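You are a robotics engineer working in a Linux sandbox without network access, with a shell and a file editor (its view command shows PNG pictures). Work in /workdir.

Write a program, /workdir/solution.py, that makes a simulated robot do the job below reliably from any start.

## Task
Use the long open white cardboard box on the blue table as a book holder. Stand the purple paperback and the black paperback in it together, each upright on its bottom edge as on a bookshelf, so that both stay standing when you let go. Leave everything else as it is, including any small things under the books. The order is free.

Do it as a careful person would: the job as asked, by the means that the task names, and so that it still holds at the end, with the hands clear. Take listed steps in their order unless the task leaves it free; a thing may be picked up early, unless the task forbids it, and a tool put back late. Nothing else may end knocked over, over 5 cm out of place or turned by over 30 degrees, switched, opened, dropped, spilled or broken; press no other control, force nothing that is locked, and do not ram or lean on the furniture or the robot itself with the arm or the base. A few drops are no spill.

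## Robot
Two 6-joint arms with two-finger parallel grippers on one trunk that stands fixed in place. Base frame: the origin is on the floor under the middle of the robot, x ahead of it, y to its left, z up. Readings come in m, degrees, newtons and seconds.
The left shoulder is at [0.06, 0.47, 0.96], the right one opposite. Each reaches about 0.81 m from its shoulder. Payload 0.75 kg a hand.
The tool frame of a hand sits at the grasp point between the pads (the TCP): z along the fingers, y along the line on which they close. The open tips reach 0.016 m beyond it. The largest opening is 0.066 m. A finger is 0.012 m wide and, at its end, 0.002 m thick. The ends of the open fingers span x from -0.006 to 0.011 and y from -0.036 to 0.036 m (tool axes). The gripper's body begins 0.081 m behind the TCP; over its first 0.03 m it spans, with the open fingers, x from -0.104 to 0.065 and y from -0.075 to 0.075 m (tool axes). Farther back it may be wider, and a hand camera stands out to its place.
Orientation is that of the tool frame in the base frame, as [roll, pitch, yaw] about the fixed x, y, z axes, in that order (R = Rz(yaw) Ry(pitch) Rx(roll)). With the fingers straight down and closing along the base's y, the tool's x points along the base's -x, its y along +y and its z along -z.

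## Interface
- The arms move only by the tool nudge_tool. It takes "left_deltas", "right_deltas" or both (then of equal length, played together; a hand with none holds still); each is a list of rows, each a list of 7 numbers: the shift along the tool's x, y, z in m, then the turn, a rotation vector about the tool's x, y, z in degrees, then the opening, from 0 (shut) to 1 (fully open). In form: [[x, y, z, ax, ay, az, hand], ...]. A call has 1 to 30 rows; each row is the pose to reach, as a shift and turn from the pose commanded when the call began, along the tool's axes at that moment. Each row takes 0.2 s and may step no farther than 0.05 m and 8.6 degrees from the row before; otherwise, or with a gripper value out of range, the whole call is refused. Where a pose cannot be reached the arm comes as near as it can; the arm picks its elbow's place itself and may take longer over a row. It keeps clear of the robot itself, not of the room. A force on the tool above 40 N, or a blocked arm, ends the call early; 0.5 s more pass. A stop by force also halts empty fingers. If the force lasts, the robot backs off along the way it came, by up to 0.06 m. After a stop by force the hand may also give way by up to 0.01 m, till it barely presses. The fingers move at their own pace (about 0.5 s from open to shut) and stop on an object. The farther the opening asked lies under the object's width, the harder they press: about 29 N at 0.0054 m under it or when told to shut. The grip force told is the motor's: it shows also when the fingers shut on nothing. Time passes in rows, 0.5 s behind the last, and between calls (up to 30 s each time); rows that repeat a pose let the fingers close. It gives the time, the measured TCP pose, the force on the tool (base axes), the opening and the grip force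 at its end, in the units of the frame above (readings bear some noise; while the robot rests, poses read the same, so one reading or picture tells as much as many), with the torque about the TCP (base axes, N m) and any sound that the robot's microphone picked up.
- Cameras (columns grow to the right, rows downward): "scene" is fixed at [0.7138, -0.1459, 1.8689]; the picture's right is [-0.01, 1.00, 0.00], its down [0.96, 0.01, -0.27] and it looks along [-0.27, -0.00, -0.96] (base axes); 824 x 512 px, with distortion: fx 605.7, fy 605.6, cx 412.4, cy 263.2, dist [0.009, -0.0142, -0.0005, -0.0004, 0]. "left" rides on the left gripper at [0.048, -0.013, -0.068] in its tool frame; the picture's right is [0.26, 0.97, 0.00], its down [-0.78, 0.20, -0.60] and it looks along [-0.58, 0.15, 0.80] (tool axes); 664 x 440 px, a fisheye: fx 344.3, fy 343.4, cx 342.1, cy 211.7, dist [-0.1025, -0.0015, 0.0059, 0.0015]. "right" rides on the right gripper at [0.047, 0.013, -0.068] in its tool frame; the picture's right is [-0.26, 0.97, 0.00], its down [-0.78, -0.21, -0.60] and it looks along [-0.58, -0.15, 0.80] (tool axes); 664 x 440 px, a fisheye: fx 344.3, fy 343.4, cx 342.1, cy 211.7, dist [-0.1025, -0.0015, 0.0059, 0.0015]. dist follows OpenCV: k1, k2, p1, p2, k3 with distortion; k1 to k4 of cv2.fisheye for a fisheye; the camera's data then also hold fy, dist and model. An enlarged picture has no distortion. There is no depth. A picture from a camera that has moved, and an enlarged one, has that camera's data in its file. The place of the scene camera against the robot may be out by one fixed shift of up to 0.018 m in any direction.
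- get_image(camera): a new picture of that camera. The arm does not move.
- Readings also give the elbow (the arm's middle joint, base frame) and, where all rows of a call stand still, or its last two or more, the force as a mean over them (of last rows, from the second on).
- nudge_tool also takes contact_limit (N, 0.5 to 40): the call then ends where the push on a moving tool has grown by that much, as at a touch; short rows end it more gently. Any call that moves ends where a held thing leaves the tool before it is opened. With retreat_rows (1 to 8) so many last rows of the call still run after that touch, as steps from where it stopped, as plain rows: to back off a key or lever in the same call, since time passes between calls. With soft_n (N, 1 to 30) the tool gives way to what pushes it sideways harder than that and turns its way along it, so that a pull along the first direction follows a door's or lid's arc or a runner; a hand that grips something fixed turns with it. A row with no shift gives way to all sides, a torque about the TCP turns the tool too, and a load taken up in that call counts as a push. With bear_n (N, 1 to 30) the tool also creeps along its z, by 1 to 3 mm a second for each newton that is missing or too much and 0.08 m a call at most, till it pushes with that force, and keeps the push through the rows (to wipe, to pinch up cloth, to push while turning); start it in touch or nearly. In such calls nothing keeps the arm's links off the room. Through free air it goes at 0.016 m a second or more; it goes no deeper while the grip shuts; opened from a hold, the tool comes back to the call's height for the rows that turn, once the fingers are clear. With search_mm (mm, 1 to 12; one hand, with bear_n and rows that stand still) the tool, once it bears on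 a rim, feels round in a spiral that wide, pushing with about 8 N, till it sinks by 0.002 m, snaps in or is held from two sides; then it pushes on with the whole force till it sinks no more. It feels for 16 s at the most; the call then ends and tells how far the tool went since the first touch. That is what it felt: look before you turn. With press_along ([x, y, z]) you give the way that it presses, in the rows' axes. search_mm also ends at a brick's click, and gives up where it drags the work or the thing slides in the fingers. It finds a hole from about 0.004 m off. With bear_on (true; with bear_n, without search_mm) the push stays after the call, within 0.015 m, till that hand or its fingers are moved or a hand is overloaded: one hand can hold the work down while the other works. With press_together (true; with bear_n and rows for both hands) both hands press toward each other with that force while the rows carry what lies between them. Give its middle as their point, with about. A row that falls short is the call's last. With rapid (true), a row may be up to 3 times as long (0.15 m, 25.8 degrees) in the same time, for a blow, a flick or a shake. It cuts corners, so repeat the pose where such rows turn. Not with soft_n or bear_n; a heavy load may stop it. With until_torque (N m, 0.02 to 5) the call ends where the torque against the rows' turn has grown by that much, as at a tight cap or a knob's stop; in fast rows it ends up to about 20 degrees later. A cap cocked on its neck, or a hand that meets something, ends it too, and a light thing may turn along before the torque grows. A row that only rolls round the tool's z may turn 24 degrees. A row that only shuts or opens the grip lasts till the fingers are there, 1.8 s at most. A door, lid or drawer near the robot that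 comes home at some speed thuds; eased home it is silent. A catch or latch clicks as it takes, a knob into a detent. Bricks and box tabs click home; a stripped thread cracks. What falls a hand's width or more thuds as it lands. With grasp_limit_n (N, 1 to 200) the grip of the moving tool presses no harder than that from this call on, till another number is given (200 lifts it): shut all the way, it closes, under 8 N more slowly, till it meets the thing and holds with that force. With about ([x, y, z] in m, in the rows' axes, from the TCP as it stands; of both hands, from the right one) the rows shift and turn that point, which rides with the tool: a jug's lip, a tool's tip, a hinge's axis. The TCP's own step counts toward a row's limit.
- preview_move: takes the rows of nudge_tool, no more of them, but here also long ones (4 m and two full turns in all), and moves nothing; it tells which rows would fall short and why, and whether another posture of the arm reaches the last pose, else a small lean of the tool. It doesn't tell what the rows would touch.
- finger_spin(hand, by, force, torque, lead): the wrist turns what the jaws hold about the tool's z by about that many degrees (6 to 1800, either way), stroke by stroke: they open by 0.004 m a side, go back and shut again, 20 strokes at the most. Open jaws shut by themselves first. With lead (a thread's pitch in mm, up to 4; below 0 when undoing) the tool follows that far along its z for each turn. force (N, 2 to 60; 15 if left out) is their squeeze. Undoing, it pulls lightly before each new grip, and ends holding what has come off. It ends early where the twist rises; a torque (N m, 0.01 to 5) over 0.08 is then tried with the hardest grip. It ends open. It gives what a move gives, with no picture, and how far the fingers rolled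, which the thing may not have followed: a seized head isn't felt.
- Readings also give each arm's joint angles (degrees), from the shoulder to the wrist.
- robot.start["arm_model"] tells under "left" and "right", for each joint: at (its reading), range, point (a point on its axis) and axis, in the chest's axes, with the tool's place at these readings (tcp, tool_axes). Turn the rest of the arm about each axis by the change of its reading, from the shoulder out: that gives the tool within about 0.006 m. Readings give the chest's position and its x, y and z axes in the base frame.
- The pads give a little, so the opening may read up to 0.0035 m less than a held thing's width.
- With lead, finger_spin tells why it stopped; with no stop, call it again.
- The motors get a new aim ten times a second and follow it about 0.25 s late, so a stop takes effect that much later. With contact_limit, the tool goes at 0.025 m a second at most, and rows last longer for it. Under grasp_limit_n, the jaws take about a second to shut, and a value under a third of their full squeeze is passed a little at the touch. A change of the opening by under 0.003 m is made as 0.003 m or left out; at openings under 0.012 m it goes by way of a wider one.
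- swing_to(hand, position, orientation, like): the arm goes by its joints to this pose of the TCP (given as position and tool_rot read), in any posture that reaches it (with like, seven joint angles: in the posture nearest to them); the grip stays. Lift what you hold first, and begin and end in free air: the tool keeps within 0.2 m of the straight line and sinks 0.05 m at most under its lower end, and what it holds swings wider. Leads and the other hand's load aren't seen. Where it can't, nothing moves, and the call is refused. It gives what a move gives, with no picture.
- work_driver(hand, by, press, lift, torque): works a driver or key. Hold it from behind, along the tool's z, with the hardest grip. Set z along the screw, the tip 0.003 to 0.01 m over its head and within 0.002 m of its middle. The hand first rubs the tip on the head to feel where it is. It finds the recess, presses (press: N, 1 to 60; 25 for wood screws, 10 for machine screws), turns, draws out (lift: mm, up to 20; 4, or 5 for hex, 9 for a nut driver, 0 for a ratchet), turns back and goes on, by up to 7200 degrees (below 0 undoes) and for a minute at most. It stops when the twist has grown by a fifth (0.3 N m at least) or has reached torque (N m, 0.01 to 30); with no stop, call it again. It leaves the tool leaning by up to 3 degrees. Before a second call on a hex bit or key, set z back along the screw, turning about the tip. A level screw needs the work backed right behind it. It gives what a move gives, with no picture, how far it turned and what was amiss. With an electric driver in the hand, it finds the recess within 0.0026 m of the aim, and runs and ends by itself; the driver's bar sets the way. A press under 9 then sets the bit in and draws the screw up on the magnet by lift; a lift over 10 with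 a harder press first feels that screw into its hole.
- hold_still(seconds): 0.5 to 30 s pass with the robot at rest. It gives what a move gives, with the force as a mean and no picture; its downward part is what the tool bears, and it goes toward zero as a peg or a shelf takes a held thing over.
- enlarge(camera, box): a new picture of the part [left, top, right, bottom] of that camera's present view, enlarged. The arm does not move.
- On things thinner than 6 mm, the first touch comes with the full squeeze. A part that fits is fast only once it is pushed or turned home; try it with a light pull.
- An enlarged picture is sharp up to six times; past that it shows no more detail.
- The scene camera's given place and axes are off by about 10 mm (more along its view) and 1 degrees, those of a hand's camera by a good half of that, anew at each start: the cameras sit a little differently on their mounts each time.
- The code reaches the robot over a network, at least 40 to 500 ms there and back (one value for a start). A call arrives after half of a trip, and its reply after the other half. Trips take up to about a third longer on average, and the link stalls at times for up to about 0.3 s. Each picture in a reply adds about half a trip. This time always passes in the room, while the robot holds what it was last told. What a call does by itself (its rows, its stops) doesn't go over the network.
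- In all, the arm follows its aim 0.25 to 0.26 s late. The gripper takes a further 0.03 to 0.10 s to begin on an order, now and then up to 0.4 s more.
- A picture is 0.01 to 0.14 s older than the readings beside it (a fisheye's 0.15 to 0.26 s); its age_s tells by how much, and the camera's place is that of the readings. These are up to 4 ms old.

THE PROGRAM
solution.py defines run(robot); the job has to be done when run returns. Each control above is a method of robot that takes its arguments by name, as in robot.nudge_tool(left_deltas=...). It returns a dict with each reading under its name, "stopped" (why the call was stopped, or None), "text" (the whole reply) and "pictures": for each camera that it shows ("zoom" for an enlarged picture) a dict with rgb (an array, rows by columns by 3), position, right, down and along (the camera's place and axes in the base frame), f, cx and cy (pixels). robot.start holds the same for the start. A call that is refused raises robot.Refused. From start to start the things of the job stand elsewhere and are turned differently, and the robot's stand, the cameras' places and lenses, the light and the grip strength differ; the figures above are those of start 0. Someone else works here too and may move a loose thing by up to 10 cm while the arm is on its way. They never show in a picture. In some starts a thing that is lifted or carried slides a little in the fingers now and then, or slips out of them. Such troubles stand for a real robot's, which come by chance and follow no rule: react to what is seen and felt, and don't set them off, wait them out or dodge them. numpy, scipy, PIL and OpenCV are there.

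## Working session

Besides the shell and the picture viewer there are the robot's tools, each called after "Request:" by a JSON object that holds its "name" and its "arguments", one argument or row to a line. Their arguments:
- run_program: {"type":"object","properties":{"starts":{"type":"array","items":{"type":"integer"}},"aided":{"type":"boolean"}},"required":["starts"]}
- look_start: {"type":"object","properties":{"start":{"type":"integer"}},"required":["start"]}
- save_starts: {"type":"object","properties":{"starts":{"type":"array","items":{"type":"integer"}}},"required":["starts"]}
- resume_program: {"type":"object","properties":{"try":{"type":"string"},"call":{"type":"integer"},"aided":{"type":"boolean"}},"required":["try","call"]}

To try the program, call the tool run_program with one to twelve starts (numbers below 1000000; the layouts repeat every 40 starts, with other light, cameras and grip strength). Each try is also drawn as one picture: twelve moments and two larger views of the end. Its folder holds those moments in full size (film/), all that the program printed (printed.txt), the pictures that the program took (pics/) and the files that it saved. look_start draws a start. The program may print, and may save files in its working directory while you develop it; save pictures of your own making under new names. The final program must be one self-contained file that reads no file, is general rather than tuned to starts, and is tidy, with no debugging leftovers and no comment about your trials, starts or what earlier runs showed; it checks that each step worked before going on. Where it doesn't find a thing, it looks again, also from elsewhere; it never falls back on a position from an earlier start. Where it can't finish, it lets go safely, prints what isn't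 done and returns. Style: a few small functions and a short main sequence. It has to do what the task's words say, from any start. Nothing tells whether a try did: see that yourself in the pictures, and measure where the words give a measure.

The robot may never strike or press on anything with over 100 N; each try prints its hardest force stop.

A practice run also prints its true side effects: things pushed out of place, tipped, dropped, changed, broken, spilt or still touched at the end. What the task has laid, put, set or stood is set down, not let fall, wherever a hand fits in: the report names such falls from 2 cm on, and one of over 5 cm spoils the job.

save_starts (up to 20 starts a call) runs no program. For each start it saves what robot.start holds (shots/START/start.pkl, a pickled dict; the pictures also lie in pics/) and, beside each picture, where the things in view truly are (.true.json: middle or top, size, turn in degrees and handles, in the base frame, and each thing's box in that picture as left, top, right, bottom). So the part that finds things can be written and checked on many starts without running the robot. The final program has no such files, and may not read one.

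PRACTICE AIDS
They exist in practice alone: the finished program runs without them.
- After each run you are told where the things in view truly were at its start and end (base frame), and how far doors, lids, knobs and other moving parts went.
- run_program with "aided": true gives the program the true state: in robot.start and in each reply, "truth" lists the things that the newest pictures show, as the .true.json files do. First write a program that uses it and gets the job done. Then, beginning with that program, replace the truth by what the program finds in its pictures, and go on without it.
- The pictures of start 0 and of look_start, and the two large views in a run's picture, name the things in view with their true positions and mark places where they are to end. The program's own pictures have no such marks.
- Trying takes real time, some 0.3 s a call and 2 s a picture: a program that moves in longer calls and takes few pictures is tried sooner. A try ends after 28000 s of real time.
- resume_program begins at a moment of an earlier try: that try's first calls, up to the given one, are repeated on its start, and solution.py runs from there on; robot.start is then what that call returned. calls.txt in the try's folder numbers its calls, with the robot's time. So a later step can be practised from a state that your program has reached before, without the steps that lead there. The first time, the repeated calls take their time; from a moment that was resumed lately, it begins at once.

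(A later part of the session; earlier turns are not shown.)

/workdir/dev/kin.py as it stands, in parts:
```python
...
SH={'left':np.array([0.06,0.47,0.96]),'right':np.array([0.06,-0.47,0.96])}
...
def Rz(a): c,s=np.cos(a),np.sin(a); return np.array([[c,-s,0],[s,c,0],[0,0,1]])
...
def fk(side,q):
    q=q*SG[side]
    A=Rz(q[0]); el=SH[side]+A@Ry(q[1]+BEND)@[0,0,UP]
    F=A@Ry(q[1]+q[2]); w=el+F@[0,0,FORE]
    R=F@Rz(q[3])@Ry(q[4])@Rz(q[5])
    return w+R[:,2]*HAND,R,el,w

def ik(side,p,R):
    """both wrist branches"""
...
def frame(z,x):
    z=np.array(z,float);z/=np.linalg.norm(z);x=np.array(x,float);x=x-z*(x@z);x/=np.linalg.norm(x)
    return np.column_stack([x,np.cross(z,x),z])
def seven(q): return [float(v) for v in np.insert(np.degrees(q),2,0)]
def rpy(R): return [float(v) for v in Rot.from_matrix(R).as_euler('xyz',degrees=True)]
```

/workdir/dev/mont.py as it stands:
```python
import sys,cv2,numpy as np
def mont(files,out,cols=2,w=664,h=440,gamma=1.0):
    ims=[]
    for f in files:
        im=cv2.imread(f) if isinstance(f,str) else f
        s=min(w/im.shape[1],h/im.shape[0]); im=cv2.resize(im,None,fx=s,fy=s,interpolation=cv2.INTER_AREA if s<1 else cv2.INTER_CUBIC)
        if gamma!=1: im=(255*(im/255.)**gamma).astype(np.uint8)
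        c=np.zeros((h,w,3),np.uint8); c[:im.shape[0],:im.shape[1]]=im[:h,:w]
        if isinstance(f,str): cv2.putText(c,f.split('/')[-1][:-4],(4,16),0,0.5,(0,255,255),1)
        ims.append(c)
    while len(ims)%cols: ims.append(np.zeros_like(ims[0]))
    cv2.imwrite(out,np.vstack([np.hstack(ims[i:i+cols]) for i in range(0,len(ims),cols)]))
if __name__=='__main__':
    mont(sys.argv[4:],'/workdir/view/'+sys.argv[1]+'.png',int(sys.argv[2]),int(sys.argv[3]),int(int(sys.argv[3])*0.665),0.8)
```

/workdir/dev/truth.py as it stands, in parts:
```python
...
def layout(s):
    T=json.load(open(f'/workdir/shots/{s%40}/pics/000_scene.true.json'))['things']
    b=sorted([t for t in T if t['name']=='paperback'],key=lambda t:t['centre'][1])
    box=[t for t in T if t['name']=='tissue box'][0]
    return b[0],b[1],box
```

View /workdir/view/a.png

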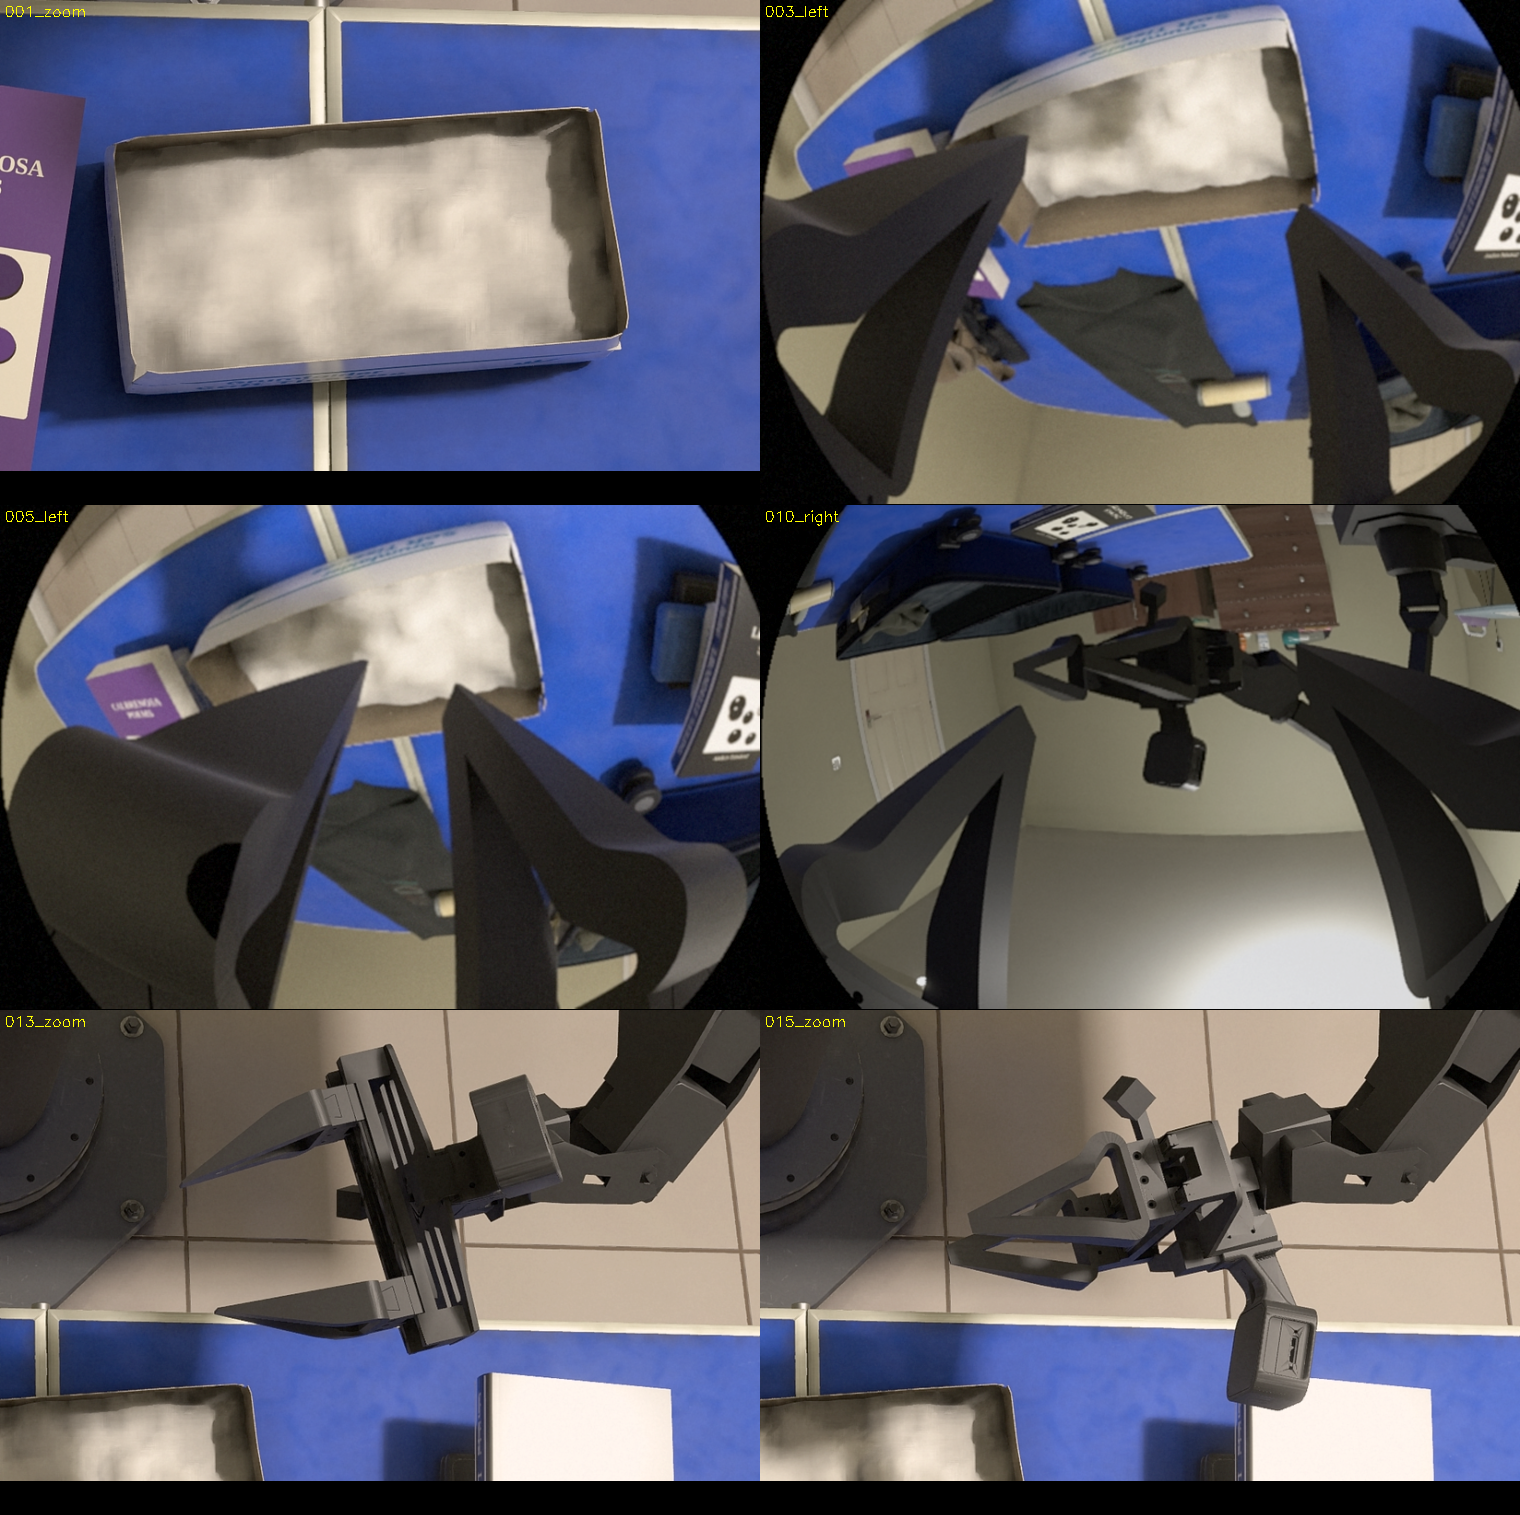

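```bash
cd /workdir/dev; cat > cam.py <<'EOF'
import numpy as np,cv2,json
from scipy.spatial.transform import Rotation as Rot
def loadpic(f):
    d=json.load(open(f[:-4]+'.json')); d={k:(np.array(v) if isinstance(v,list) else v) for k,v in d.items()}
    d['rgb']=cv2.imread(f)[...,::-1].copy(); return d
def camR(c):
    M=np.column_stack([c['right'],c['down'],c['along']]);u,_,v=np.linalg.svd(M);return u@v
def proj_c(c,P):
    P=np.atleast_2d(P);k=c.get('dist');fy=c.get('fy',c['f'])
    if c.get('model')=='fisheye':
        r=np.hypot(P[:,0],P[:,1])+1e-12;t=np.arctan2(r,P[:,2]);t2=t*t
        s=t*(1+t2*(k[0]+t2*(k[1]+t2*(k[2]+t2*k[3]))))/r
        x,y=P[:,0]*s,P[:,1]*s
    else:
        x,y=P[:,0]/P[:,2],P[:,1]/P[:,2]
        if k is not None:
            r2=x*x+y*y;s=1+r2*(k[0]+r2*(k[1]+r2*k[4]))
            x,y=x*s+2*k[2]*x*y+k[3]*(r2+2*x*x),y*s+k[2]*(r2+2*y*y)+2*k[3]*x*y
    return np.column_stack([c['f']*x+c['cx'],fy*y+c['cy']])
def proj(c,P): return proj_c(c,(np.atleast_2d(P)-c['position'])@camR(c))
def cuboid(c,size,R):
    h=np.array(size)/2;E=[]
    for a in range(3):
        b,d=(a+1)%3,(a+2)%3
        for s in(-1,1):
            for t in(-1,1):
                p=np.zeros(3);p[b]=s*h[b];p[d]=t*h[d];q=p.copy();p[a]=-h[a];q[a]=h[a]
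                E.append((c+R@p,c+R@q))
    return E
def draw(im,c,E,col=(0,255,0),sc=1):
    for a,b in E:
        uv=proj(c,np.linspace(a,b,20))
        cv2.polylines(im,[np.int32(np.clip((uv+0.5)*sc-0.5,-5000,5000)*16)],False,col,1,cv2.LINE_AA,4)
def rz(d): return Rot.from_euler('z',d,degrees=True).as_matrix()
EOF
cat > ov.py <<'EOF'
from cam import *; from truth import *; from mont import mont
import sys
ims=[]
for s,f in [(0,'../runs/003_start0/pics/003_left.png'),(0,'../runs/003_start0/pics/001_zoom.png'),(0,'../shots/0/pics/000_left.png'),(4,'../shots/4/pics/000_left.png'),(4,'../shots/4/pics/000_right.png'),(9,'../shots/9/pics/000_right.png')]:
    c=loadpic(f);im=c['rgb'][...,::-1].copy();p,k,b=layout(s)
    draw(im,c,cuboid(np.array(b['centre']),b['size'],rz(b['yaw'])))
    for t in(p,k): draw(im,c,cuboid(np.array(t['centre']),[0.178,0.112,0.022],rz(-2)))
    ims.append(im)
mont(ims,'../view/a.png',2,664,440)
EOF
python3 ov.py
```

```text
(no output)
```

View /workdir/view/a.png

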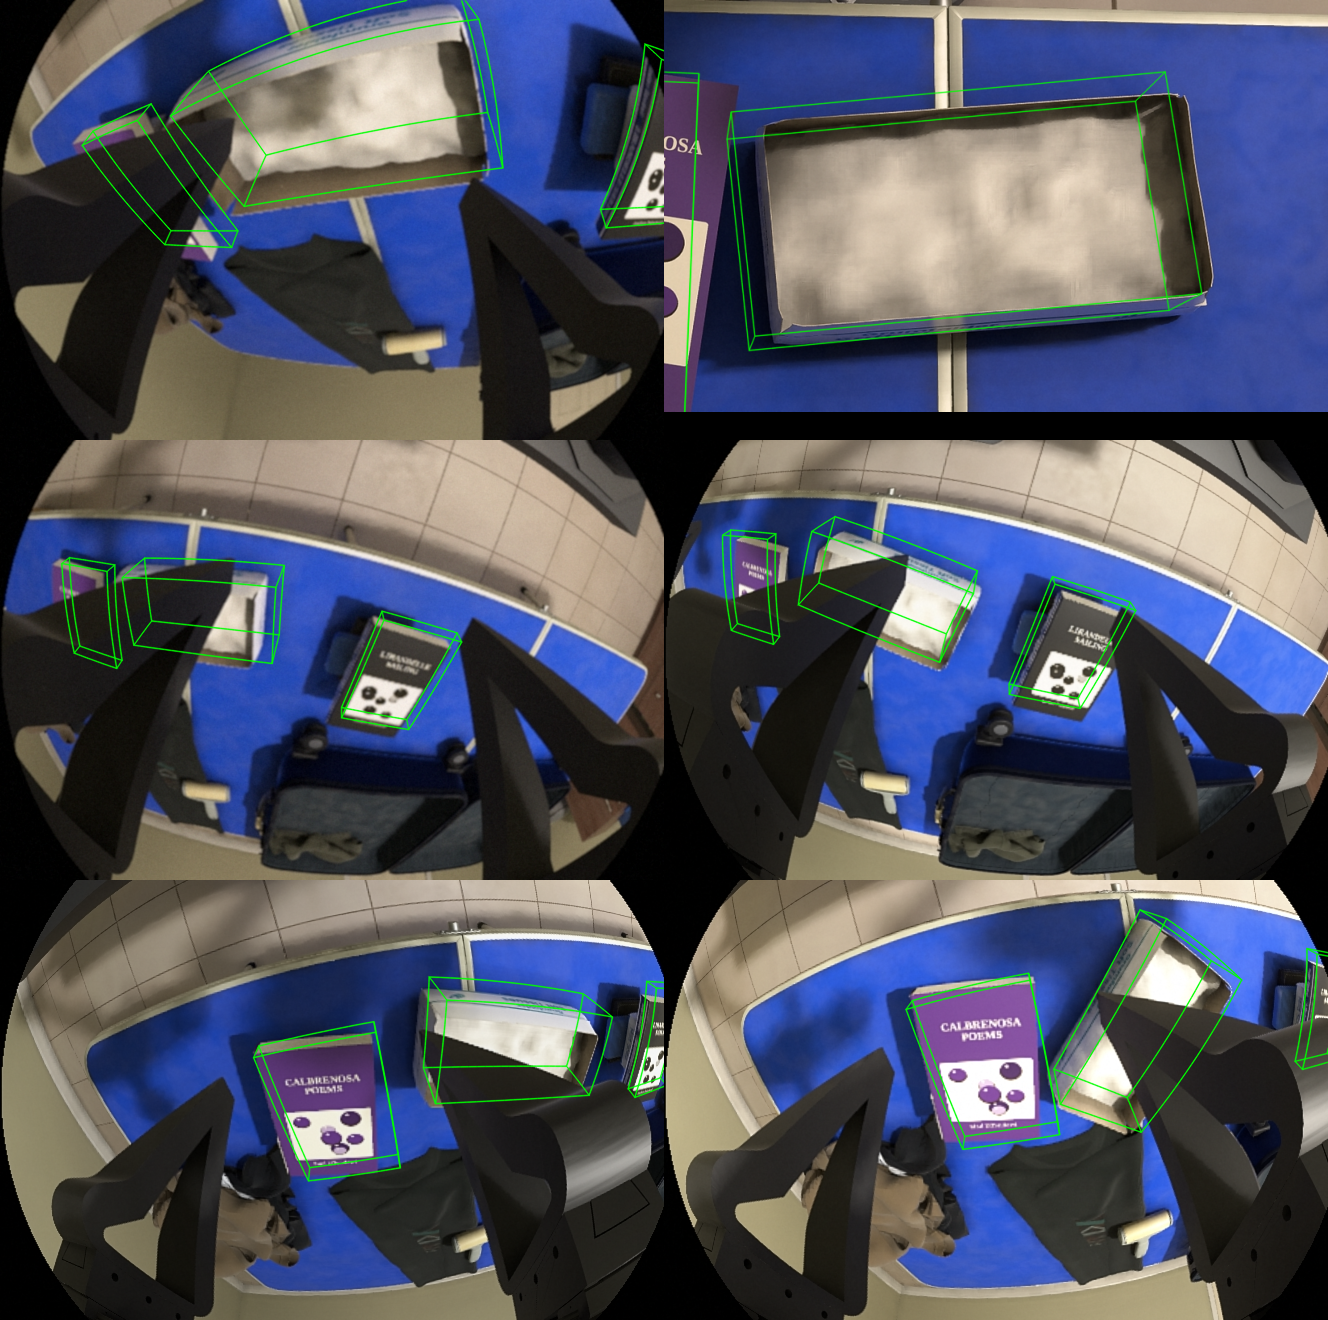

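```bash
cd /workdir/dev; cat > mot.py <<'EOF'
import pickle,warnings
warnings.simplefilter('ignore')
def rv(R): return Rot.from_matrix(R).as_rotvec(degrees=True)
def rot(v): return Rot.from_rotvec(v,degrees=True).as_matrix()
class Rig:
    def __init__(s,robot,state=None):
        s.robot=robot;s.r=robot.start;s.log=[]
        s.cmd={k:s.pose(k) for k in SH};s.grip={k:1.0 for k in SH}
    def pose(s,k): return np.array(s.r[k+'_position']),Rot.from_euler('xyz',s.r[k+'_tool_rot'],degrees=True).as_matrix()
    def q(s,k): return np.radians(np.delete(s.r[k+'_joint angles'],2))
    def show(s,k,tag,p,R):
        a,B=s.pose(k)
        print(tag,k,'t',s.r['time_s'],'err',np.round((a-p)*1000,1),np.round(rv(B@R.T),1),'q',np.round(np.degrees(s.q(k))).astype(int),'F',s.r[k+'_ft_force'],'w',s.r[k+'_gripper_width'],s.r[k+'_gripper_force'],s.r['stopped'] or '')
    def swing(s,k,p,R,key=None):
        p=np.array(p,float);qs=ik(k,p,R);q=min(qs,key=key or (lambda q:np.abs(q-s.q(k)).sum()))
        s.r=s.robot.swing_to(hand=k,position=list(map(float,p)),orientation=rpy(R),like=seven(q));s.cmd[k]=(p,R);s.show(k,'swing',p,R)
    def rows(s,k,poses,grips=None,**kw):
        for i in range(0,len(poses),30):
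            p0,R0=s.cmd[k];ch=poses[i:i+30]
            g=[s.grip[k]]*len(ch) if grips is None else grips[i:i+30]
            rows=[[*map(float,R0.T@(p-p0)),*map(float,rv(R0.T@R)),float(x)] for (p,R),x in zip(ch,g)]
            s.r=s.robot.nudge_tool(**{k+'_deltas':rows},**kw);s.cmd[k]=ch[-1];s.grip[k]=g[-1]
            if s.r['stopped']: print('STOP',s.r['text'][:0],s.r['stopped']);return
    def line(s,k,p,R,step=0.02,ang=5,**kw):
        p0,R0=s.cmd[k];v=rv(R@R0.T);n=int(max(1,np.ceil(np.linalg.norm(p-p0)/step),np.ceil(np.linalg.norm(v)/ang)))
        s.rows(k,[(p0+(p-p0)*t,rot(v*t)@R0) for t in np.arange(1,n+1)/n],**kw)
    def go(s,k,p,R,fix=2,tag='go',**kw):
        p=np.array(p,float)
        for i in range(fix+1):
            a,B=s.pose(k);p0,R0=s.cmd[k]
            if i and np.linalg.norm(a-p)<0.0015 and np.linalg.norm(rv(B@R.T))<0.6: break
            s.line(k,p0+p-a,R@B.T@R0,**kw);s.show(k,tag,p,R)
    def joints(s,k,q1,step=0.025,ang=6):
        q0=min(ik(k,*s.cmd[k]),key=lambda q:np.abs(q-s.q(k)).sum())
        for n in range(2,200):
            P=[fk(k,q0+(q1-q0)*t)[:2] for t in np.arange(0,n+1)/n]
            if all(np.linalg.norm(a[0]-b[0])<step and np.linalg.norm(rv(a[1].T@b[1]))<ang for a,b in zip(P,P[1:])):break
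        s.rows(k,P[1:]);s.show(k,'joints',*P[-1]);print('   wanted',np.round(np.degrees(q1)))
    def hand(s,k,g,n=4,**kw):
        s.rows(k,[s.cmd[k]]*n,list(np.linspace(s.grip[k],g,n+1)[1:]),**kw);s.show(k,'hand',*s.cmd[k])
    def pic(s,cam,tag=''):
        r=s.robot.get_image(camera=cam);s.note(r,tag,cam);return r['pictures'][cam]
    def zoom(s,P,half=0.17,tag=''):
        c=s.robot.start['pictures']['scene'];d=np.array(P)-c['position'];z=d@c['along']
        u,v=c['cx']+c['f']*(d@c['right'])/z,c['cy']+c['f']*(d@c['down'])/z;h=c['f']*half/z
        r=s.robot.enlarge(camera='scene',box=[int(max(0,u-h*1.3)),int(max(0,v-h)),int(min(c['rgb'].shape[1],u+h*1.3)),int(min(c['rgb'].shape[0],v+h))]);s.note(r,tag,'zoom');return r['pictures']['zoom']
    def note(s,r,tag,cam):
        tr=[t for t in r.get('truth',[]) if t['name'] in('paperback','tissue box')]
        print('  pic',cam,tag,[(t['name'][:3],t['centre'],t['yaw'],t['tilt'],t['foot_top_z']) for t in tr])
        s.log.append(dict(tag=tag,cam=cam,pic=r['pictures'][cam],truth=r.get('truth'),r={k:v for k,v in s.r.items() if k not in('pictures','text')}))
        pickle.dump(s.log,open('log.pkl','wb'))
def book_frame(down,front):
    """x: toward the bottom, z: out of the front cover"""
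    return frame(front,down)
def grasp_in_book(sign,alpha,inset=0.025,lat=0.0):
    a=np.radians(alpha);z=np.array([np.cos(a),-sign*np.sin(a),0]);x=np.array([-np.sin(a),-sign*np.cos(a),0])
    return np.array([-0.089+inset,lat,0])-0.016*z,frame(z,x)
EOF
cat > exp2.py <<'EOF'
def run(robot):
    g=Rig(robot);k='left'
    bc=np.array([0.55,0.307,0.799]);B=Rz(np.radians(-2))
    gp,gR=grasp_in_book(1,45,0.028)
    p,R=bc+B@gp,B@gR
    z=R[:,2];side=np.cross([0,0,1],z)
    Rh=rot(side*25)@R
    g.swing(k,p-0.05*z+[0,0,0.07],Rh,key=lambda q:abs(q[3]));g.go(k,p-0.05*z+[0,0,0.07],Rh)
    g.pic(k,'hover')
    R6=rot(side*7)@R
    g.go(k,p-0.065*z+[0,0,0.02],R6);g.pic(k,'pre');g.zoom(p,tag='pre')
    g.go(k,p+[0,0,0.01],R6,fix=1);g.pic(k,'in');g.zoom(p,tag='in')
    g.swing('right',[0.42,-0.05,0.93],frame([0.3,1,0.2],[0,0,1]),key=lambda q:abs(q[3]))
    g.pic('right','in')
    g.hand(k,0.0,6);g.pic(k,'shut');g.pic('right','shut')
    g.go(k,p+[0,0,0.10],R6,fix=0);g.pic(k,'lift');g.pic('right','lift')
    U=book_frame([0,0,-1],[1,0.3,0]);uc=np.array([0.47,0.15,0.96])
    pu,Ru=uc+U@gp,U@gR
    print([np.round(np.degrees(q)) for q in ik(k,pu,Ru)])
    g.go(k,pu,Ru,fix=1);g.pic(k,'up');g.pic('right','up');g.zoom(uc,tag='up')
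EOF
cat kin.py mot.py exp2.py > ../solution.py
```

```text
(no output)
```

Request:
{"name": "run_program", "arguments": {
  "starts": [0],
  "aided": true
}}

```text
start 0: the program crashed; ended at 16 s after 15 calls; force stops 0; side effects: none; picture: runs/004_start0/film.png
truly, at the start (base frame, m): paperback middle [0.551, -0.188, 0.799], turned 88.0 degrees; tissue box middle [0.527, 0.01, 0.756], turned 96.0 degrees; paperback middle [0.55, 0.307, 0.799], turned 88.0 degrees; power bank middle [0.55, 0.3, 0.746], turned -180.0 degrees
truly, at the end (base frame, m): paperback middle [0.551, -0.188, 0.799], turned 88.0 degrees; tissue box middle [0.527, 0.01, 0.756], turned 96.0 degrees; paperback middle [0.55, 0.307, 0.799], turned 88.0 degrees; power bank middle [0.55, 0.3, 0.746], turned -180.0 degrees; wallet middle [0.55, 0.3, 0.729], turned 180.0 degrees; back left wheel middle [0.728, 0.249, 0.754], turned to -0.0 degrees (shut 0.0, open 360.0); back left castor middle [0.748, 0.239, 0.754], turned to 2.2 degrees (shut 0.0, open 360.0); back right wheel middle [0.728, 0.545, 0.754], turned to 0.0 degrees (shut 0.0, open 360.0); back right castor middle [0.748, 0.555, 0.754], turned to -2.2 degrees (shut 0.0, open 360.0); lid inner wheel middle [0.728, 0.655, 0.754], turned to 0.0 degrees (shut 0.0, open 360.0); lid inner castor middle [0.748, 0.645, 0.754], turned to 1.9 degrees (shut 0.0, open 360.0)
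truly, parts that move: back left wheel turns from 0 (shut) to 360 (open) degrees: -0 at the start, -0 to -0 on the way, -0 at the end; back left castor turns from 0 (shut) to 360 (open) degrees: 2.2 at the start, 2.2 to 2.2 on the way, 2.2 at the end; back right wheel turns from 0 (shut) to 360 (open) degrees: 0 at the start, 0 to 0 on the way, 0 at the end; back right castor turns from 0 (shut) to 360 (open) degrees: -2.2 at the start, -2.2 to -2.2 on the way, -2.2 at the end; lid inner wheel turns from 0 (shut) to 360 (open) degrees: 0 at the start, 0 to 0 on the way, 0 at the end; lid inner castor turns from 0 (shut) to 360 (open) degrees: 1.9 at the start, 1.9 to 1.9 on the way, 1.9 at the end
3 113] F [4.2, -1.9, 3.8] w 0.066 0.1 
  pic left hover [('pap', [0.551, -0.188, 0.799], 88.0, 90, [0.788, 0.81]), ('tis', [0.527, 0.01, 0.756], 96.0, 0, [0.72, 0.792]), ('pap', [0.55, 0.307, 0.799], 88.0, 90, [0.788, 0.81])]
go left t 9.0 err [-2.5  1.5  1.6] [0.1 0.4 0.2] q [-11  41 139 -58 -83  90] F [-5.9, -1.7, 10.1] w 0.066 0.1 
go left t 10.0 err [ 0.2  1.6 -0. ] [ 0.1 -0.   0.2] q [-10  42 138 -57 -83  90] F [-5.8, -0.8, 9.9] w 0.066 0.1 
go left t 10.9 err [ 1.  -0.1 -0.8] [-0.1 -0.2 -0.1] q [-10  42 138 -57 -83  90] F [-5.9, -0.8, 10.6] w 0.066 0.1 
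  pic left pre [('pap', [0.551, -0.188, 0.799], 88.0, 90, [0.788, 0.81]), ('tis', [0.527, 0.01, 0.756], 96.0, 0, [0.72, 0.792]), ('pap', [0.55, 0.307, 0.799], 88.0, 90, [0.788, 0.81])]
  pic zoom pre [('pap', [0.551, -0.188, 0.799], 88.0, 90, [0.788, 0.81]), ('tis', [0.527, 0.01, 0.756], 96.0, 0, [0.72, 0.792]), ('pap', [0.55, 0.307, 0.799], 88.0, 90, [0.788, 0.81])]
go left t 13.3 err [-0.9  1.1  1. ] [-0.2 -0.3 -0.3] q [  0  45 130 -48 -80  94] F [-7.9, 1.2, 9.1] w 0.066 0.1 
go left t 14.4 err [ 1.1 -0.3 -1.4] [0.2 0.1 0.2] q [  1  45 130 -46 -79  94] F [-3.9, 0.9, 4.6] w 0.066 0.0 
  pic left in [('pap', [0.551, -0.188, 0.799], 88.0, 90, [0.788, 0.81]), ('tis', [0.527, 0.01, 0.756], 96.0, 0, [0.72, 0.792]), ('pap', [0.55, 0.307, 0.799], 88.0, 90, [0.788, 0.81])]
  pic zoom in [('pap', [0.551, -0.188, 0.799], 88.0, 90, [0.788, 0.81]), ('tis', [0.527, 0.01, 0.756], 96.0, 0, [0.72, 0.792]), ('pap', [0.55, 0.307, 0.799], 88.0, 90, [0.788, 0.81])]
Traceback (most recent call last):
  File "solution.py", line 108, in run
    g.swing('right',[0.42,-0.05,0.93],frame([0.3,1,0.2],[0,0,1]),key=lambda q:abs(q[3]))
    ~~~~~~~^^^^^^^^^^^^^^^^^^^^^^^^^^^^^^^^^^^^^^^^^^^^^^^^^^^^^^^^^^^^^^^^^^^^^^^^^^^^^
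  File "solution.py", line 54, in swing
    s.r=s.robot.swing_to(hand=k,position=list(map(float,p)),orientation=rpy(R),like=seven(q));s.cmd[k]=(p,R);s.show(k,'swing',p,R)
        ~~~~~~~~~~~~~~~~^^^^^^^^^^^^^^^^^^^^^^^^^^^^^^^^^^^^^^^^^^^^^^^^^^^^^^^^^^^^^^^^^^^^^
Refused: it found no way there; nothing moved
```

```bash
cd /workdir/dev; head -c 900 ../runs/004_start0/printed.txt; python3 - <<'EOF'
s=open('exp2.py').read()
s=s.replace("g.swing('right',[0.42,-0.05,0.93],frame([0.3,1,0.2],[0,0,1]),key=lambda q:abs(q[3]))",
"""g.joints('right',np.radians([0,0,75,0,90,0]))
    qs=ik('right',np.array([0.42,0.0,0.93]),frame([0.3,1,-0.9],[0,0,-1]));print(np.degrees(qs))
    g.joints('right',min(qs,key=lambda q:abs(q[3])))""")
open('exp2.py','w').write(s)
EOF
cat kin.py mot.py exp2.py > ../solution.py
```

```text
swing left t 4.0 err [ 1.2 -0.4 -0.4] [ 0.5 -0.2 -0.3] q [ -4  17 140 -64 -52 112] F [3.3, -1.7, 5.9] w 0.066 0.1 
go left t 4.9 err [-0.8 -0.7 -1.4] [-0.1  0.4 -0. ] q [ -4  17 140 -63 -52 113] F [4.0, -1.4, 6.3] w 0.066 0.0 
go left t 5.9 err [-0.1  0.  -1.2] [-0.3  0.4  0.4] q [ -4  17 140 -63 -52 113] F [5.8, 1.3, 2.4] w 0.066 0.1 
go left t 6.9 err [-1.  -0.5 -1.2] [-0.2  0.2 -0. ] q [ -4  17 140 -63 -53 113] F [4.2, -1.9, 3.8] w 0.066 0.1 
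  pic left hover [('pap', [0.551, -0.188, 0.799], 88.0, 90, [0.788, 0.81]), ('tis', [0.527, 0.01, 0.756], 96.0, 0, [0.72, 0.792]), ('pap', [0.55, 0.307, 0.799], 88.0, 90, [0.788, 0.81])]
go left t 9.0 err [-2.5  1.5  1.6] [0.1 0.4 0.2] q [-11  41 139 -58 -83  90] F [-5.9, -1.7, 10.1] w 0.066 0.1 
go left t 10.0 err [ 0.2  1.6 -0. ] [ 0.1 -0.   0.2] q [-10  42 138 -57 -83  90] F [-5.8, -0.8, 9.9] w 0.066 0.1 
go left t 10.9 err [ 1.  -0.1 -0.8] [-
```

Request:
{"name": "run_program", "arguments": {
  "starts": [0],
  "aided": true
}}

```text
start 0: the program ran to its end; ended at 36 s after 28 calls; force stops 0; side effects: paperback is still touched; picture: runs/005_start0/film.png
truly, at the start (base frame, m): paperback middle [0.551, -0.188, 0.799], turned 88.0 degrees; tissue box middle [0.527, 0.01, 0.756], turned 96.0 degrees; paperback middle [0.55, 0.307, 0.799], turned 88.0 degrees; power bank middle [0.55, 0.3, 0.746], turned -180.0 degrees
truly, at the end (base frame, m): paperback middle [0.551, -0.188, 0.799], turned 88.0 degrees; tissue box middle [0.527, 0.01, 0.756], turned 96.0 degrees; paperback middle [0.528, 0.25, 0.895], turned 8.0 degrees; soap box middle [0.55, 0.3, 0.771], turned 180.0 degrees; power bank middle [0.55, 0.3, 0.746], turned 180.0 degrees; wallet middle [0.55, 0.3, 0.729], turned 180.0 degrees; soap box middle [0.55, -0.2, 0.771], turned 180.0 degrees; back left wheel middle [0.728, 0.249, 0.754], turned to -0.0 degrees (shut 0.0, open 360.0); back left castor middle [0.748, 0.239, 0.754], turned to 2.2 degrees (shut 0.0, open 360.0); back right wheel middle [0.728, 0.545, 0.754], turned to 0.0 degrees (shut 0.0, open 360.0); back right castor middle [0.748, 0.555, 0.754], turned to -2.2 degrees (shut 0.0, open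 360.0)
truly, parts that move: back left wheel turns from 0 (shut) to 360 (open) degrees: -0 at the start, -0 to -0 on the way, -0 at the end; back left castor turns from 0 (shut) to 360 (open) degrees: 2.2 at the start, 2.2 to 2.2 on the way, 2.2 at the end; back right wheel turns from 0 (shut) to 360 (open) degrees: 0 at the start, 0 to 0 on the way, 0 at the end; back right castor turns from 0 (shut) to 360 (open) degrees: -2.2 at the start, -2.2 to -2.2 on the way, -2.2 at the end; lid inner wheel turns from 0 (shut) to 360 (open) degrees: 0 at the start, 0 to 0 on the way, 0 at the end; lid inner castor turns from 0 (shut) to 360 (open) degrees: 1.9 at the start, 1.9 to 1.9 on the way, 1.9 at the end
[ 1  1 76 -1 90  0] F [2.4, -1.1, -8.0] w 0.066 0.0 
   wanted [ 0.  0. 75.  0. 90.  0.]
[[  45.76659644   26.7659736    91.14132283   53.12570473   25.95706606
   -68.96038617]
 [  45.76659644   26.7659736    91.14132283 -126.87429527  -25.95706606
   111.03961383]]
joints right t 24.6 err [ 2.5 -2.9 -3.6] [-1.1 -0.3  0.1] q [ 46  27  91  51  26 -68] F [2.8, 0.5, 6.3] w 0.066 0.2 
   wanted [ 46.  27.  91.  53.  26. -69.]
  pic right in [('pap', [0.551, -0.188, 0.799], 88.0, 90, [0.788, 0.81]), ('tis', [0.527, 0.01, 0.756], 96.0, 0, [0.72, 0.792]), ('pap', [0.55, 0.307, 0.799], 88.0, 90, [0.788, 0.81])]
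hand left t 27.6 err [-0.3  0.5 -0.9] [-0.1 -0.1 -0. ] q [  1  45 129 -46 -79  94] F [-5.2, 0.3, 5.3] w 0.0235 26.5 
  pic left shut [('pap', [0.551, -0.188, 0.799], 88.0, 90, [0.788, 0.81]), ('tis', [0.527, 0.01, 0.756], 96.0, 0, [0.72, 0.792]), ('pap', [0.551, 0.306, 0.799], -73.0, 89, [0.786, 0.813])]
  pic right shut [('pap', [0.551, -0.188, 0.799], 88.0, 90, [0.788, 0.81]), ('tis', [0.527, 0.01, 0.756], 96.0, 0, [0.72, 0.792]), ('pap', [0.551, 0.306, 0.799], -73.0, 89, [0.786, 0.813])]
go left t 30.1 err [ -0.2  -1.6 -18. ] [ 0.2  2.5 -0. ] q [  1  28 134 -50 -69 105] F [10.0, -1.4, -16.0] w 0.0215 27.8 
  pic left lift [('pap', [0.551, -0.188, 0.799], 88.0, 90, [0.788, 0.81]), ('tis', [0.527, 0.01, 0.756], 96.0, 0, [0.72, 0.792]), ('pap', [0.548, 0.307, 0.86], -29.0, 80, [0.83, 0.891])]
  pic right lift [('pap', [0.551, -0.188, 0.799], 88.0, 90, [0.788, 0.81]), ('tis', [0.527, 0.01, 0.756], 96.0, 0, [0.72, 0.792]), ('pap', [0.548, 0.307, 0.86], -29.0, 80, [0.83, 0.891])]
[array([ 25.,  11.,  93.,  42.,  51., 112.]), array([  25.,   11.,   93., -138.,  -51.,  -68.])]
go left t 33.5 err [  2.4  91.7 -91.5] [  9.4 -45.  -10.7] q [ 17   7 128 -71 -29 175] F [0.5, 1.8, -12.7] w 0.0215 28.1 
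go left t 34.5 err [  1.3  90.3 -91.6] [  9.9 -45.1 -11.3] q [ 17   6 128 -72 -29 175] F [1.1, 2.4, -13.9] w 0.0215 27.5 
  pic left up [('pap', [0.551, -0.188, 0.799], 88.0, 90, [0.788, 0.81]), ('tis', [0.527, 0.01, 0.756], 96.0, 0, [0.72, 0.792]), ('pap', [0.527, 0.251, 0.894], 7.0, 45, [0.822, 0.966])]
  pic right up [('pap', [0.551, -0.188, 0.799], 88.0, 90, [0.788, 0.81]), ('tis', [0.527, 0.01, 0.756], 96.0, 0, [0.72, 0.792]), ('pap', [0.528, 0.251, 0.895], 8.0, 45, [0.823, 0.967])]
  pic zoom up [('pap', [0.551, -0.188, 0.799], 88.0, 90, [0.788, 0.81]), ('tis', [0.527, 0.01, 0.756], 96.0, 0, [0.72, 0.792]), ('pap', [0.528, 0.25, 0.895], 8.0, 45, [0.823, 0.967])]
```

```bash
cd /workdir/dev; R=../runs/005_start0/pics; ls $R/*.png | xargs -n1 basename | tr '\n' ' '; python3 mont.py a 3 600 $(ls $R/*.png | grep -v 000_)
```

```text
000_left.png 000_right.png 000_scene.png 006_left.png 011_left.png 012_zoom.png 015_left.png 016_zoom.png 021_right.png 023_left.png 024_right.png 027_left.png 028_right.png 031_left.png 032_right.png 033_zoom.png 
```

View /workdir/view/a.png

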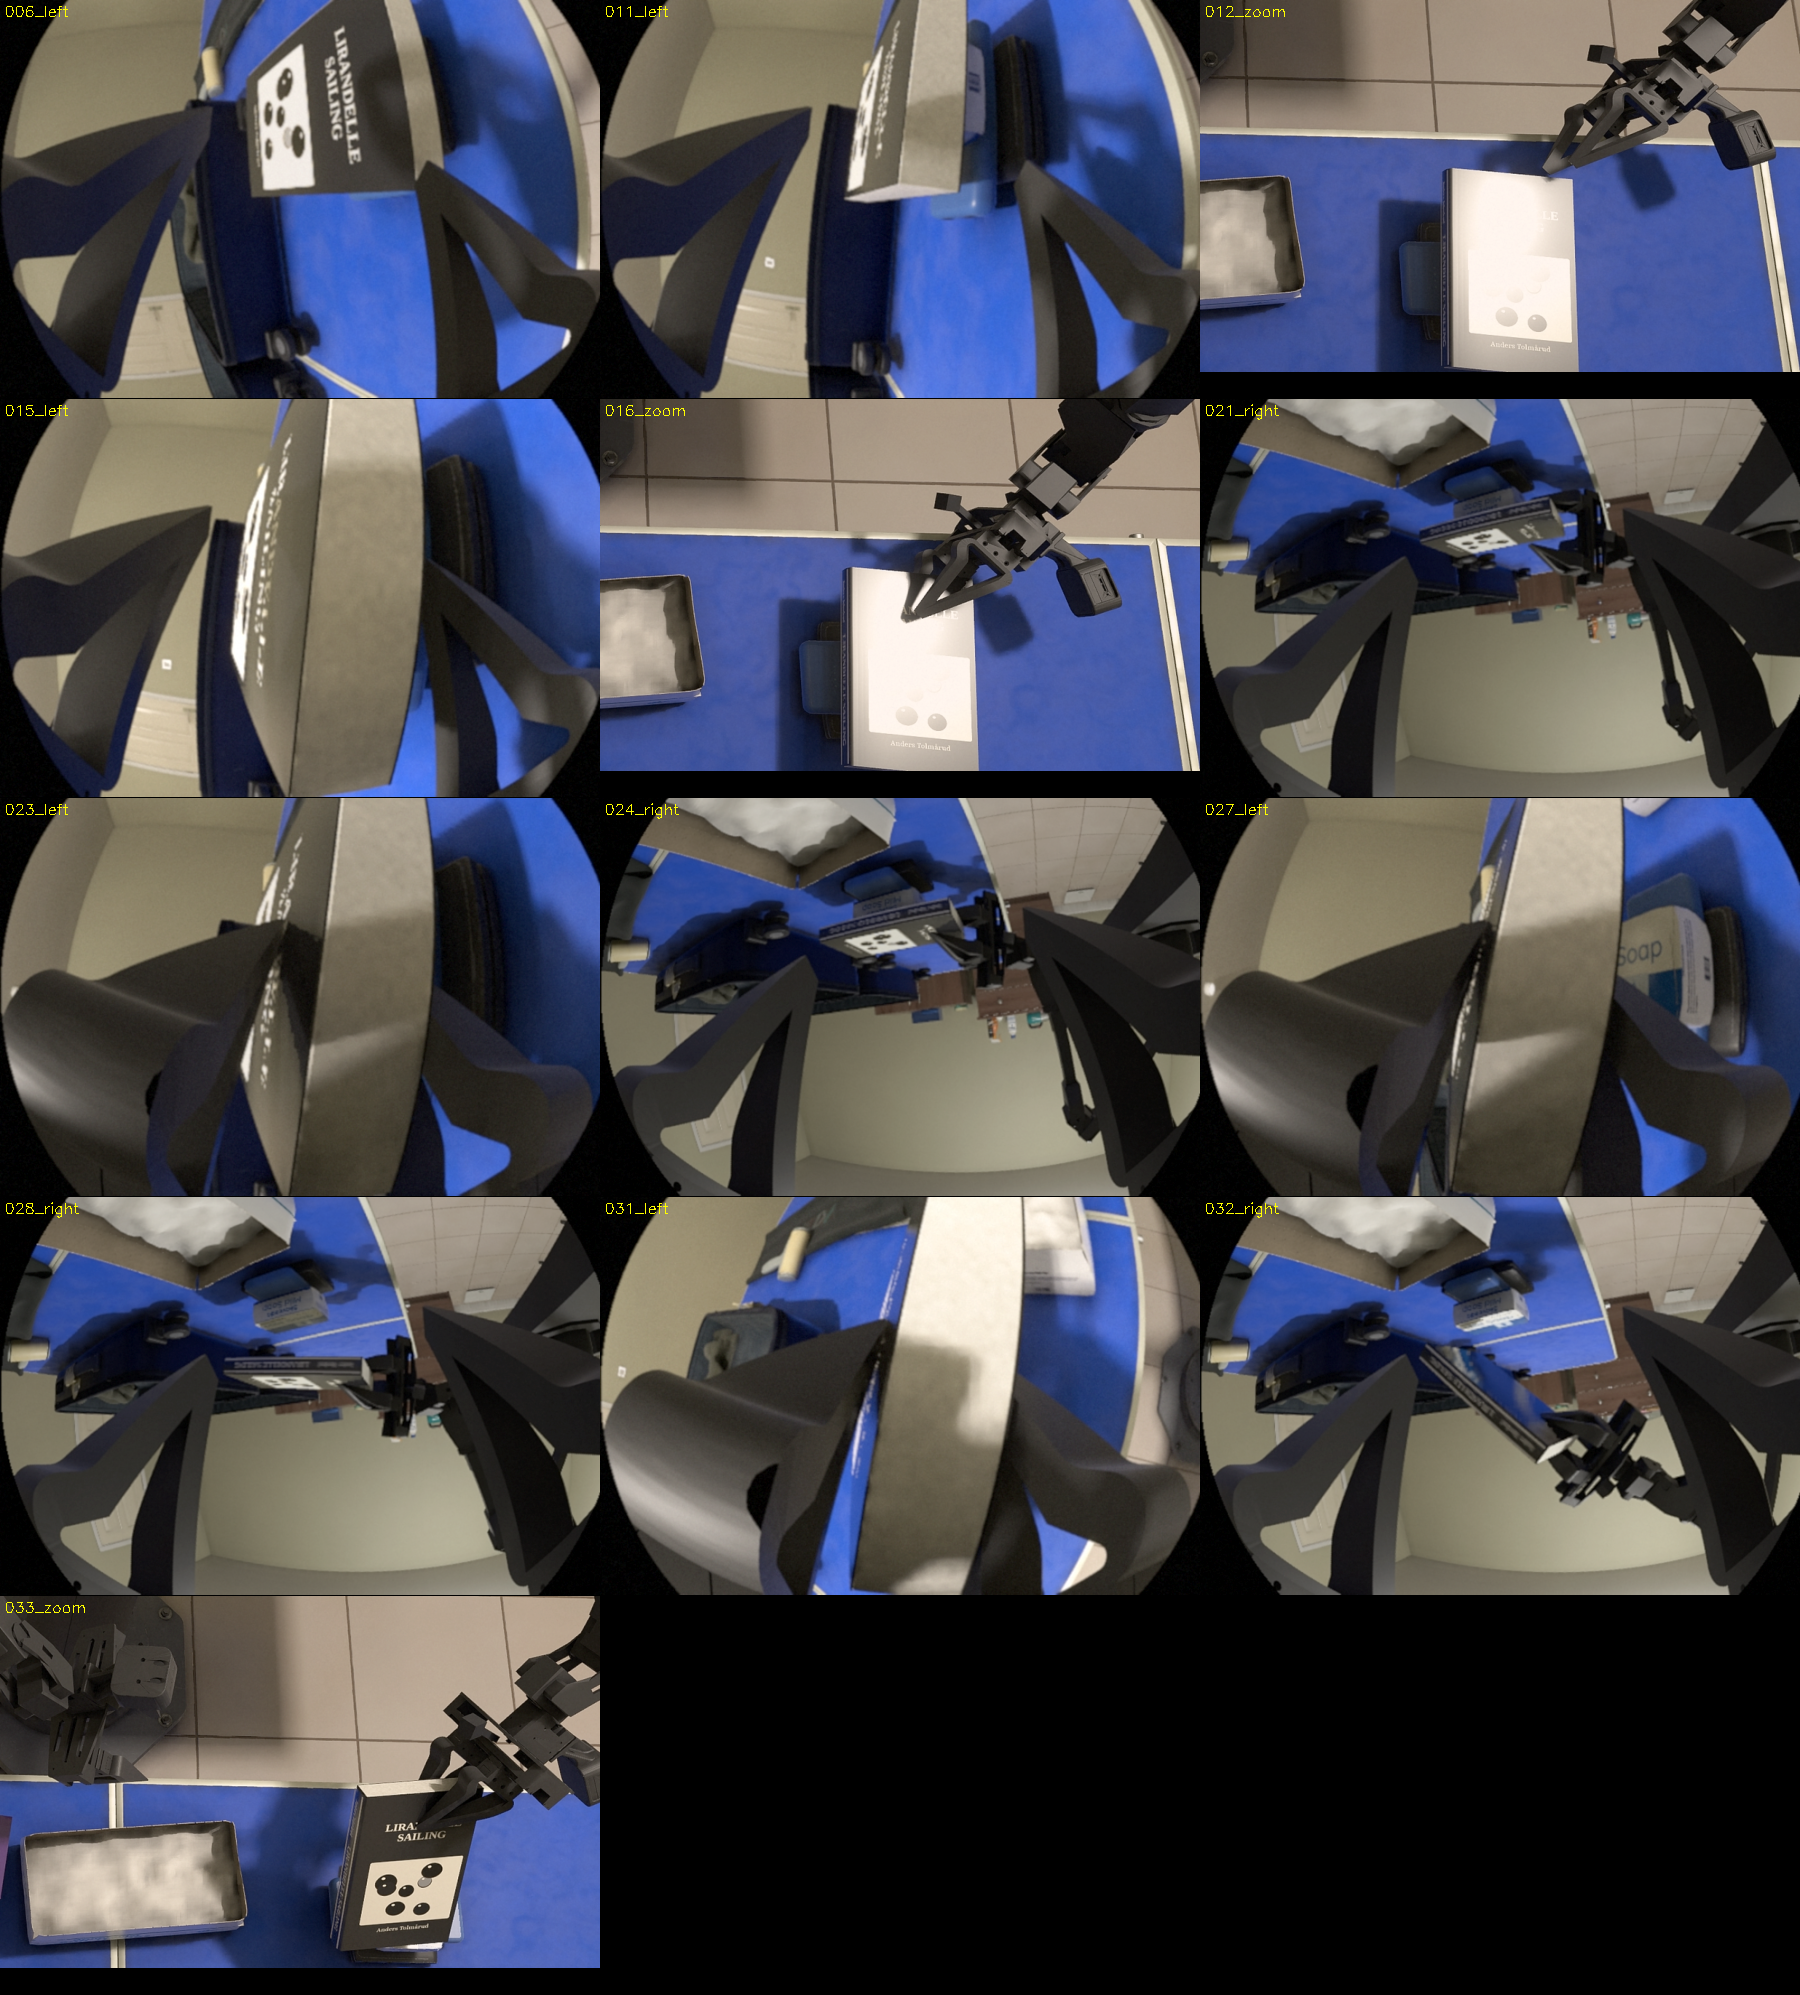

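```bash
cd /workdir/dev; cat >> mot.py <<'EOF'
CAM={'left':(np.array([0.048,-0.013,-0.068]),frame([-0.58,0.15,0.80],[0.26,0.97,0])),'right':(np.array([0.047,0.013,-0.068]),frame([-0.58,-0.15,0.80],[-0.26,0.97,0]))}
def viewpose(k,eye,target,up=10):
    eye=np.array(eye,float);z=np.array(target)-eye
    C=frame(z,np.cross([0,0,1],z))@rot([-up,0,0])
    R=C@CAM[k][1].T
    return eye-R@CAM[k][0],R
EOF
cat > exp3.py <<'EOF'
def run(robot):
    g=Rig(robot);k='left';g.grip[k]=0
    gp,gR=grasp_in_book(1,45,0.028)
    y=np.radians(6);U=book_frame([0,0,-1],[np.cos(y),np.sin(y),0])
    c=np.array([0.527-0.02,0.03,0])
    p,R=viewpose('right',[0.30,-0.2,1.0],[0.52,0.02,0.83])
    g.joints('right',min(ik('right',p,R),key=lambda q:abs(q[3])))
    uc=c+[0,0,0.95];pu,Ru=uc+U@gp,U@gR
    print([np.round(np.degrees(q)) for q in ik(k,pu,Ru)])
    g.joints(k,min(ik(k,pu,Ru),key=lambda q:abs(q[3])))
    g.go(k,pu,Ru,fix=1);g.pic(k,'up');g.pic('right','up');g.zoom(uc,tag='up')
    for z in (0.90,0.87,0.85,0.84,0.83,0.82,0.81,0.80):
        g.go(k,c+[0,0,z]+U@gp,Ru,fix=0,tag='z%.2f'%z,step=0.01);g.pic('right','down')
    g.zoom(uc,tag='down');g.pic(k,'down')
    g.hand(k,0.55,8);g.pic('right','open')
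EOF
cat kin.py mot.py exp3.py > ../solution.py
```

```text
(no output)
```

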